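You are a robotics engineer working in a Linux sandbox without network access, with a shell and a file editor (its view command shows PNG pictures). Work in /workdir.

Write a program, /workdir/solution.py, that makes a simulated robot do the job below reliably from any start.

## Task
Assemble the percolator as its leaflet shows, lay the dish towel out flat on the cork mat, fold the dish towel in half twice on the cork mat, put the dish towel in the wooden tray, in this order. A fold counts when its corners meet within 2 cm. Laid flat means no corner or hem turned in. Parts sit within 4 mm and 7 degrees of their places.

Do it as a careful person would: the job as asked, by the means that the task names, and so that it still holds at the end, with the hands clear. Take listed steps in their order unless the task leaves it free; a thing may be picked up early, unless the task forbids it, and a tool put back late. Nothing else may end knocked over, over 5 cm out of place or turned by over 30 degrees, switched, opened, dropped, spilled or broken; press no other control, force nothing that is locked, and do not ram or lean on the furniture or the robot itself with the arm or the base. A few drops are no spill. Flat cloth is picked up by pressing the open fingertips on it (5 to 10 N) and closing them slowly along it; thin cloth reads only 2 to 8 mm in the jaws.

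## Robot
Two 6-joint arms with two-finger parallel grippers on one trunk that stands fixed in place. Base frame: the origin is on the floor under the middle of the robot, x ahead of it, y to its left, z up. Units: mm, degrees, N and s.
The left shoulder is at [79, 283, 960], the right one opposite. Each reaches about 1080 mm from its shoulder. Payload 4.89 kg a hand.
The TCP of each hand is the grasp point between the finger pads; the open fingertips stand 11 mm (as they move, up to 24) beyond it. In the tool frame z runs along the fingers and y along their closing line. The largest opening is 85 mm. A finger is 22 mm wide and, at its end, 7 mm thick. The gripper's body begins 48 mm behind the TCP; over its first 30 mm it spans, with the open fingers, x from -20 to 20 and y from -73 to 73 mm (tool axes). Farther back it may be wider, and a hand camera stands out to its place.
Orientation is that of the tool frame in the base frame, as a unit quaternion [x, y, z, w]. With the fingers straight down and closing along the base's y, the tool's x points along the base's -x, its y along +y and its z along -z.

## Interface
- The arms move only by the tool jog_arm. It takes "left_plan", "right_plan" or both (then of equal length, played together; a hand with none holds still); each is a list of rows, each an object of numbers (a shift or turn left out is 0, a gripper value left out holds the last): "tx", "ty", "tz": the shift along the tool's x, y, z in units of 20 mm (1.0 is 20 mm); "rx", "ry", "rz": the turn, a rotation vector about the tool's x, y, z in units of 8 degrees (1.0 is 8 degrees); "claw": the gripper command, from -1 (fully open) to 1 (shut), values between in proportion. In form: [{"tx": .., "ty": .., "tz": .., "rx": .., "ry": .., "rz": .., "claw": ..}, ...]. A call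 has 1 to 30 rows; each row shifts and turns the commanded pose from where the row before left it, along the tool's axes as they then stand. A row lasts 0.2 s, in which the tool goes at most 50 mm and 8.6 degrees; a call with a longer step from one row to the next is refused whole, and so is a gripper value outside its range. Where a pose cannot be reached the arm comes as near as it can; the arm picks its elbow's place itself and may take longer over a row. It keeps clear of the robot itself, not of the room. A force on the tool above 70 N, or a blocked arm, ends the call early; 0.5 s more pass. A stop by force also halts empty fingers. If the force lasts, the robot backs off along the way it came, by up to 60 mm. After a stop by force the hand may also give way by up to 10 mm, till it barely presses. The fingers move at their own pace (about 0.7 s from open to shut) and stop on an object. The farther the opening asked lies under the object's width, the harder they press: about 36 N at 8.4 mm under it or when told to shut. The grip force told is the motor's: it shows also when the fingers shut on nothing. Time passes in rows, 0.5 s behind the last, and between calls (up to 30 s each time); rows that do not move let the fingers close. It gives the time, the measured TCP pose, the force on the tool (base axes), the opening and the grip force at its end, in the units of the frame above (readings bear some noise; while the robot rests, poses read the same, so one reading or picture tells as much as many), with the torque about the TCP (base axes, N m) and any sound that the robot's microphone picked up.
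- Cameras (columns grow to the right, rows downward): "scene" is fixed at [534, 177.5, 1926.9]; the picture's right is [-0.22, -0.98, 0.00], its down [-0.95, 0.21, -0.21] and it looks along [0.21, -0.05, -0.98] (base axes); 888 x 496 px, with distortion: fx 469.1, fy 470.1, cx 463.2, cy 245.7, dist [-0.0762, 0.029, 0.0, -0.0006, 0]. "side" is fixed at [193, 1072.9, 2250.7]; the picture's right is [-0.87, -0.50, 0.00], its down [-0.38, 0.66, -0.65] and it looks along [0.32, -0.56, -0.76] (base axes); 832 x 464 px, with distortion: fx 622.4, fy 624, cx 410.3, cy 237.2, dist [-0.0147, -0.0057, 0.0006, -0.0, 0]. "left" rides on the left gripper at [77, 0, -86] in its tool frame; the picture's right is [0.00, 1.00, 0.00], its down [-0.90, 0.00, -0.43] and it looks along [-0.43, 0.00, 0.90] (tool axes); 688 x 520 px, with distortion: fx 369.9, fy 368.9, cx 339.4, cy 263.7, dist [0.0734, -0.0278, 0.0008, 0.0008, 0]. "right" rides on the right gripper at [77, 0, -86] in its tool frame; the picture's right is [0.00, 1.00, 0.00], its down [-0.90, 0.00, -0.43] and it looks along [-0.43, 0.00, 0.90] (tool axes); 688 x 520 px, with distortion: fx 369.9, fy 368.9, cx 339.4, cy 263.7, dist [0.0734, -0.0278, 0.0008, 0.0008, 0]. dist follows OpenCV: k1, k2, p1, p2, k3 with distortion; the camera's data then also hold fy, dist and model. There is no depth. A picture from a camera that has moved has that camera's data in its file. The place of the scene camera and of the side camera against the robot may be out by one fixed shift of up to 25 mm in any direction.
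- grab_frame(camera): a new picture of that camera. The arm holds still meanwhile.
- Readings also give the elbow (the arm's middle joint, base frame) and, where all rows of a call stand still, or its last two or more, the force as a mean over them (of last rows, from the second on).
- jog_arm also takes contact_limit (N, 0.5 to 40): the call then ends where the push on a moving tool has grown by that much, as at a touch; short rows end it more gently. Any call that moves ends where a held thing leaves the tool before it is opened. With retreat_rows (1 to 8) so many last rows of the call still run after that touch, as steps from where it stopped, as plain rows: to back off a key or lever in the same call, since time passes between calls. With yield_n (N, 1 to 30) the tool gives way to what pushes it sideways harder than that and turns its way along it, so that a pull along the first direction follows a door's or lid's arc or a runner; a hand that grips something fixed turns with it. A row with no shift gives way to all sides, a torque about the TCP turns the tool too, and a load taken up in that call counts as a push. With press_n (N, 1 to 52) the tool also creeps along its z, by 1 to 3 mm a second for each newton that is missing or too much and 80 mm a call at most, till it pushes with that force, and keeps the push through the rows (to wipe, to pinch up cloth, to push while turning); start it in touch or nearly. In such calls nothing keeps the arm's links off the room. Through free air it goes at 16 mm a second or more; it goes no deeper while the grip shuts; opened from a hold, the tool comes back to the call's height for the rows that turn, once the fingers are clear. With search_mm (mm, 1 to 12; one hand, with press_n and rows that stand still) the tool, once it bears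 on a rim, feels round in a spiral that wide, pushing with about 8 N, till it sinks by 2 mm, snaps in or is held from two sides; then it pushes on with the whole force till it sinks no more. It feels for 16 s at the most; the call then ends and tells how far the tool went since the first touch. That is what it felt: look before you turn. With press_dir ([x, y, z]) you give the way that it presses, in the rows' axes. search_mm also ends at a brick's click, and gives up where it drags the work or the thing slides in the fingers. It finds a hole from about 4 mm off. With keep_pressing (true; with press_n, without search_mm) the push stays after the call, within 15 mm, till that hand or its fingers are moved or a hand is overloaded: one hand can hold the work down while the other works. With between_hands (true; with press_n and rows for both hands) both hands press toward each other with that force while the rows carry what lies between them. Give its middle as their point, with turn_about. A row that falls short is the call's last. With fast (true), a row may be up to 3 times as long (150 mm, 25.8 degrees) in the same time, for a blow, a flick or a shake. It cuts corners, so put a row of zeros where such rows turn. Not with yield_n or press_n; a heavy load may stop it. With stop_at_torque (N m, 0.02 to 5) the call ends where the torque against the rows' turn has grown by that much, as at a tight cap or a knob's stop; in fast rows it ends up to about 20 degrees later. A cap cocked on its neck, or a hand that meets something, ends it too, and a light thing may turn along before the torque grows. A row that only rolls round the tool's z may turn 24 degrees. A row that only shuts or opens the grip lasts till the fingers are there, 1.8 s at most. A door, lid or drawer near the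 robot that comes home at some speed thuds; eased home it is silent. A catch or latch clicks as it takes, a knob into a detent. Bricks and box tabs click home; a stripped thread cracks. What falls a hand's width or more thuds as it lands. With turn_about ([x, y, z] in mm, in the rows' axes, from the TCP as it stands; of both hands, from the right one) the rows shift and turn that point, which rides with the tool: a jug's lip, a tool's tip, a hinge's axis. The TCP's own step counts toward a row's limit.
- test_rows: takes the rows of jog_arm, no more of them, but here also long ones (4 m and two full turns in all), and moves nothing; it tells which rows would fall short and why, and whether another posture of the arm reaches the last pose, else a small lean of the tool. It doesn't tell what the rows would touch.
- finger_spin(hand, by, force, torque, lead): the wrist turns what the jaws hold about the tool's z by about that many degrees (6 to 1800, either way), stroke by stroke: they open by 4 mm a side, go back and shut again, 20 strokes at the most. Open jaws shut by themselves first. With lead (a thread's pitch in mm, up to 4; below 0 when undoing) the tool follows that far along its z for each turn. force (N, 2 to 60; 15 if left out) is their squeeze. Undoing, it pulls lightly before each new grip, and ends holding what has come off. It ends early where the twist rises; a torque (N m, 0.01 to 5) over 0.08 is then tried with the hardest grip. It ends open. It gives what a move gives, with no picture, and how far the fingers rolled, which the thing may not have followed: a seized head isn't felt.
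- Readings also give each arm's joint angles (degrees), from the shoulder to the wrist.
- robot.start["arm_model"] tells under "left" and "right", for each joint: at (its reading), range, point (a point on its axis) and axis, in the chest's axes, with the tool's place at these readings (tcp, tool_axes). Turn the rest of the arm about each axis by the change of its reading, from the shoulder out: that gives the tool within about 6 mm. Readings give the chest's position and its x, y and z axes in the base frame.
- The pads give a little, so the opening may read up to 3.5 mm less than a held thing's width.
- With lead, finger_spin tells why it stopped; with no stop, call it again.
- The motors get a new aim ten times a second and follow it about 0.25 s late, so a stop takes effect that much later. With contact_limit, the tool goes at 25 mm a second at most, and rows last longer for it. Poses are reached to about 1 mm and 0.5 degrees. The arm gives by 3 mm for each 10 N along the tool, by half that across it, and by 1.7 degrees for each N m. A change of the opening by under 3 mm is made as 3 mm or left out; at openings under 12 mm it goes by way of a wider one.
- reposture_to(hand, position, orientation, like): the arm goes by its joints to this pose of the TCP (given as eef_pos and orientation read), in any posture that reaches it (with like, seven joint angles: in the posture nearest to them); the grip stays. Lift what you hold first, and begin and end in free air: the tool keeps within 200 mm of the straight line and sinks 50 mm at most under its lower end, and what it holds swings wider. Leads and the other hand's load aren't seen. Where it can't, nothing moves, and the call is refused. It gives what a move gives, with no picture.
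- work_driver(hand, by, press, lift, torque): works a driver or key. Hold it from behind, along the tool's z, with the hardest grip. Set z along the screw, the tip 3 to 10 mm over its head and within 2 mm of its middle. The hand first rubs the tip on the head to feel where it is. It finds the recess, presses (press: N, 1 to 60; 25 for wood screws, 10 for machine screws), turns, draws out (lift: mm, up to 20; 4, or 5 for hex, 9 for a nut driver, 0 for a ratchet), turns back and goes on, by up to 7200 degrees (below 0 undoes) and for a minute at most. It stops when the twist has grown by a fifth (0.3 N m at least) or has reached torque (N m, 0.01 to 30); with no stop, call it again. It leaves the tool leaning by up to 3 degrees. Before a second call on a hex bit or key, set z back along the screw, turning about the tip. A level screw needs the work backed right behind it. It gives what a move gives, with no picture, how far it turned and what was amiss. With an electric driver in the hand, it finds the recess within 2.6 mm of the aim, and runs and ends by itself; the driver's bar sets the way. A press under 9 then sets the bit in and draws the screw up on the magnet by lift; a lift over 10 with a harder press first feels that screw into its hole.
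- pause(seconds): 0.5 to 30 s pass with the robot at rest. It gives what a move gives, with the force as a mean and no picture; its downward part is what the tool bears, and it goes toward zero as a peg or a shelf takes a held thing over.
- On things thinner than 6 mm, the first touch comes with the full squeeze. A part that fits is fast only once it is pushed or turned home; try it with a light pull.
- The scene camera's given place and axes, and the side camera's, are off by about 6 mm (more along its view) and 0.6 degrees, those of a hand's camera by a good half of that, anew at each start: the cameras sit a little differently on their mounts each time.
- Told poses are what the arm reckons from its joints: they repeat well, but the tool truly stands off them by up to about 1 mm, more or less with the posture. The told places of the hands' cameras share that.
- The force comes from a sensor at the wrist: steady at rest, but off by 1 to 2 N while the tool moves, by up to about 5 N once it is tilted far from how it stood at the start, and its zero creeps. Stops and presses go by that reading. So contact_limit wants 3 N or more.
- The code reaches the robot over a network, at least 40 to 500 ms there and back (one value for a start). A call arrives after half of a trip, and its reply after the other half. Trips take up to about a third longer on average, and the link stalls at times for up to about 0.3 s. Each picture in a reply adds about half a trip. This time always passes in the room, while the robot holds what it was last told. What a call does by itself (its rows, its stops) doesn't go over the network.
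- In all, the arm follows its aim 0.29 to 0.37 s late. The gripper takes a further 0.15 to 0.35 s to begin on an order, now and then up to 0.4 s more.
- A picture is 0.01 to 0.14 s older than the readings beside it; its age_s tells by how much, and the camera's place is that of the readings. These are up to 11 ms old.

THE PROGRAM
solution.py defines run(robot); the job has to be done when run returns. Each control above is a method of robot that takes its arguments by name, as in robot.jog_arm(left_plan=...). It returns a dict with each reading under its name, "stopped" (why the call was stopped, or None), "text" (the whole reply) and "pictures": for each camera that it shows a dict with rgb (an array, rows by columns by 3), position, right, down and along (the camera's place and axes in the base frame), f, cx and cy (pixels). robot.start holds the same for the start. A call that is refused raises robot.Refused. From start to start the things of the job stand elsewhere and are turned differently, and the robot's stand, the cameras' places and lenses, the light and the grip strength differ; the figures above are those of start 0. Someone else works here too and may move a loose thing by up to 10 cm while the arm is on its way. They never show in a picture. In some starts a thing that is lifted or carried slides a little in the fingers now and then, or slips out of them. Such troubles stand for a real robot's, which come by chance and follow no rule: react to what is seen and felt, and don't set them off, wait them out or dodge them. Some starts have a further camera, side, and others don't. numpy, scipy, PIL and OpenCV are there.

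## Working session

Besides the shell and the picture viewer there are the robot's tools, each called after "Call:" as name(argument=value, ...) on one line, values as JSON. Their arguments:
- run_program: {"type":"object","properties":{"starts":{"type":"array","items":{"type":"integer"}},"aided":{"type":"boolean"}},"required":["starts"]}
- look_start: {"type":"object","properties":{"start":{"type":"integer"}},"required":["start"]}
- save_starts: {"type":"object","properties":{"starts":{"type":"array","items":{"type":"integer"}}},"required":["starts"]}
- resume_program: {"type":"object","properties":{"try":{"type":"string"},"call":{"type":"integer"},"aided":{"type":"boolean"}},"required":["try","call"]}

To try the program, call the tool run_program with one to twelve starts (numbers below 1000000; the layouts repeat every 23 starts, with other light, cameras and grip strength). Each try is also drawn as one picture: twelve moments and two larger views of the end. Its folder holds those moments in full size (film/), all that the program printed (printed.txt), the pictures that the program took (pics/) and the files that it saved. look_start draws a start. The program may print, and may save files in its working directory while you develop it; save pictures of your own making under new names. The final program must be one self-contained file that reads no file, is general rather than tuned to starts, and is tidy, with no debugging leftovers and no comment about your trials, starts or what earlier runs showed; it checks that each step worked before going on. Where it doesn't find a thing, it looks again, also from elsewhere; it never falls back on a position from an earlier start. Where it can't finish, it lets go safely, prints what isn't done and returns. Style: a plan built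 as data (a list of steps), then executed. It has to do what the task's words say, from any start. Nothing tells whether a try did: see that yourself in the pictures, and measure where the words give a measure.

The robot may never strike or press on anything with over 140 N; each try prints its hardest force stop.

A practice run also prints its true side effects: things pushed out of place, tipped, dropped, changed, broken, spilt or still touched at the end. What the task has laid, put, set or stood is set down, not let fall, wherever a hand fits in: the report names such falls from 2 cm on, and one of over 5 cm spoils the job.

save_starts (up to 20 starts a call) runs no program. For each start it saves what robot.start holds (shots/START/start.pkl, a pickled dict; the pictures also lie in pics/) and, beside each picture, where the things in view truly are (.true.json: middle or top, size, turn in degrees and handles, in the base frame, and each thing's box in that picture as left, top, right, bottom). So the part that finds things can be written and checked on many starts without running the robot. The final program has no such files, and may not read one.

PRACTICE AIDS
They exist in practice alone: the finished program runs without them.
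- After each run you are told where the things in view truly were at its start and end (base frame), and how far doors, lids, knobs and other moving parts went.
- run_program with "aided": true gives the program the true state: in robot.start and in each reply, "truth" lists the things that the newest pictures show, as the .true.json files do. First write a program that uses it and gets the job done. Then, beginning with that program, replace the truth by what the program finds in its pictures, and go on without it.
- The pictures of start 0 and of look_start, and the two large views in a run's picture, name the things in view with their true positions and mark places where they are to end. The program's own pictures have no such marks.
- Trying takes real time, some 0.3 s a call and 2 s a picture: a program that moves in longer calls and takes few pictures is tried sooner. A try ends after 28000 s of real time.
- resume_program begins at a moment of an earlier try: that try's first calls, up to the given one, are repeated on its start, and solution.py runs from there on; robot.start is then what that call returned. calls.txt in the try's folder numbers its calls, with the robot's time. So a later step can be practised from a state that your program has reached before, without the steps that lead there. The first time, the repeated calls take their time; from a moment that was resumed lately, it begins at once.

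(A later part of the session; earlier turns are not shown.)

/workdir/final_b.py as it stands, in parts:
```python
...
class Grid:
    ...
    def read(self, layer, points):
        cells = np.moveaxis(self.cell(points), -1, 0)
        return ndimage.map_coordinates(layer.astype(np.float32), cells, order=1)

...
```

View /workdir/v/m3.png

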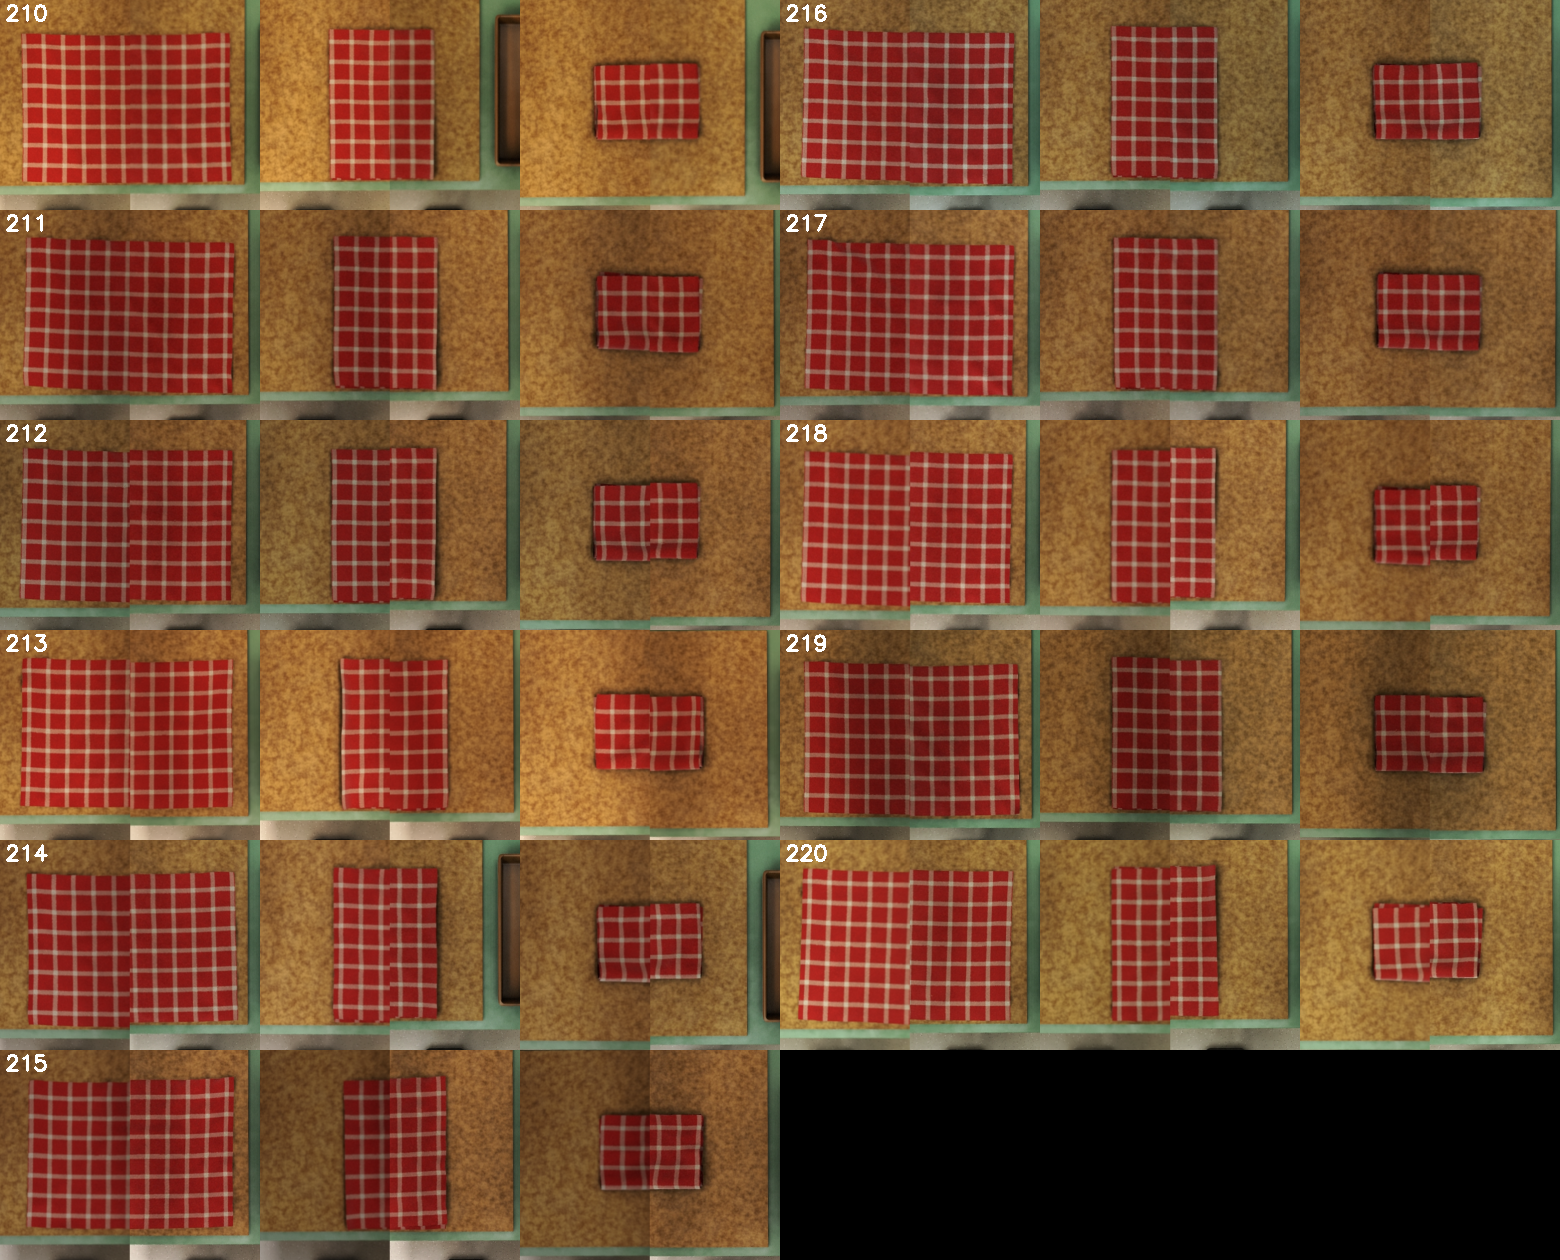

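View /workdir/v/m4.png

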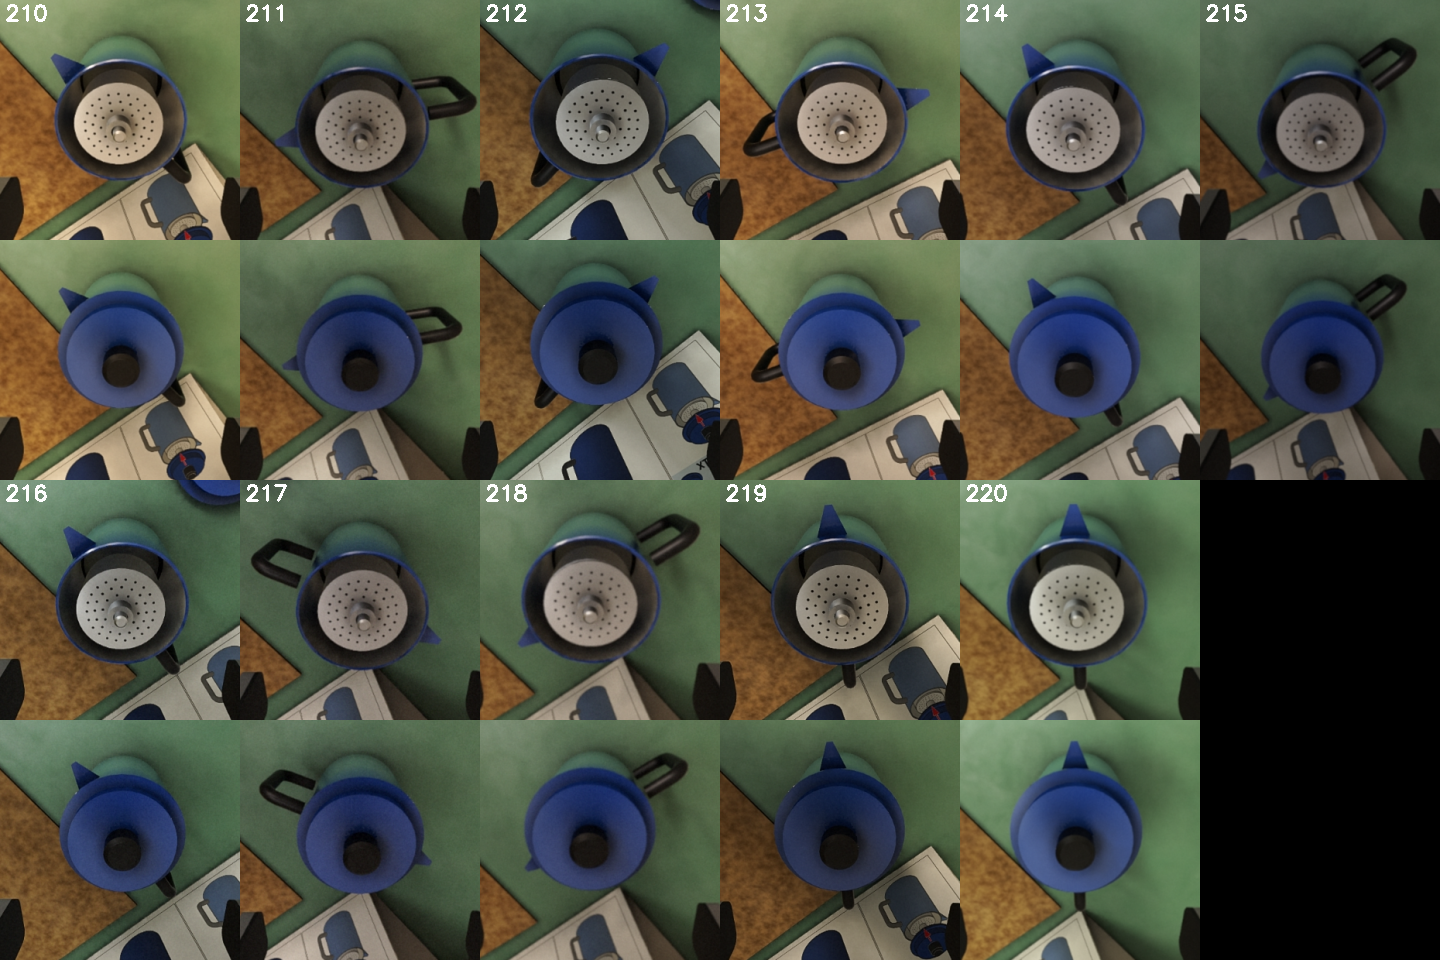

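```bash
cd /workdir && cmp solution.py final_b.py && echo "identical to the tried version" && python3 -c "import ast;ast.parse(open('solution.py').read());print('parses')" && wc -l solution.py && echo "file access / truth use:" && (grep -nE "\bopen\(|pickle|imwrite|imread|np\.load|np\.save|truth" solution.py || echo none)
```

```text
identical to the tried version
parses
1782 solution.py
file access / truth use:
none
```

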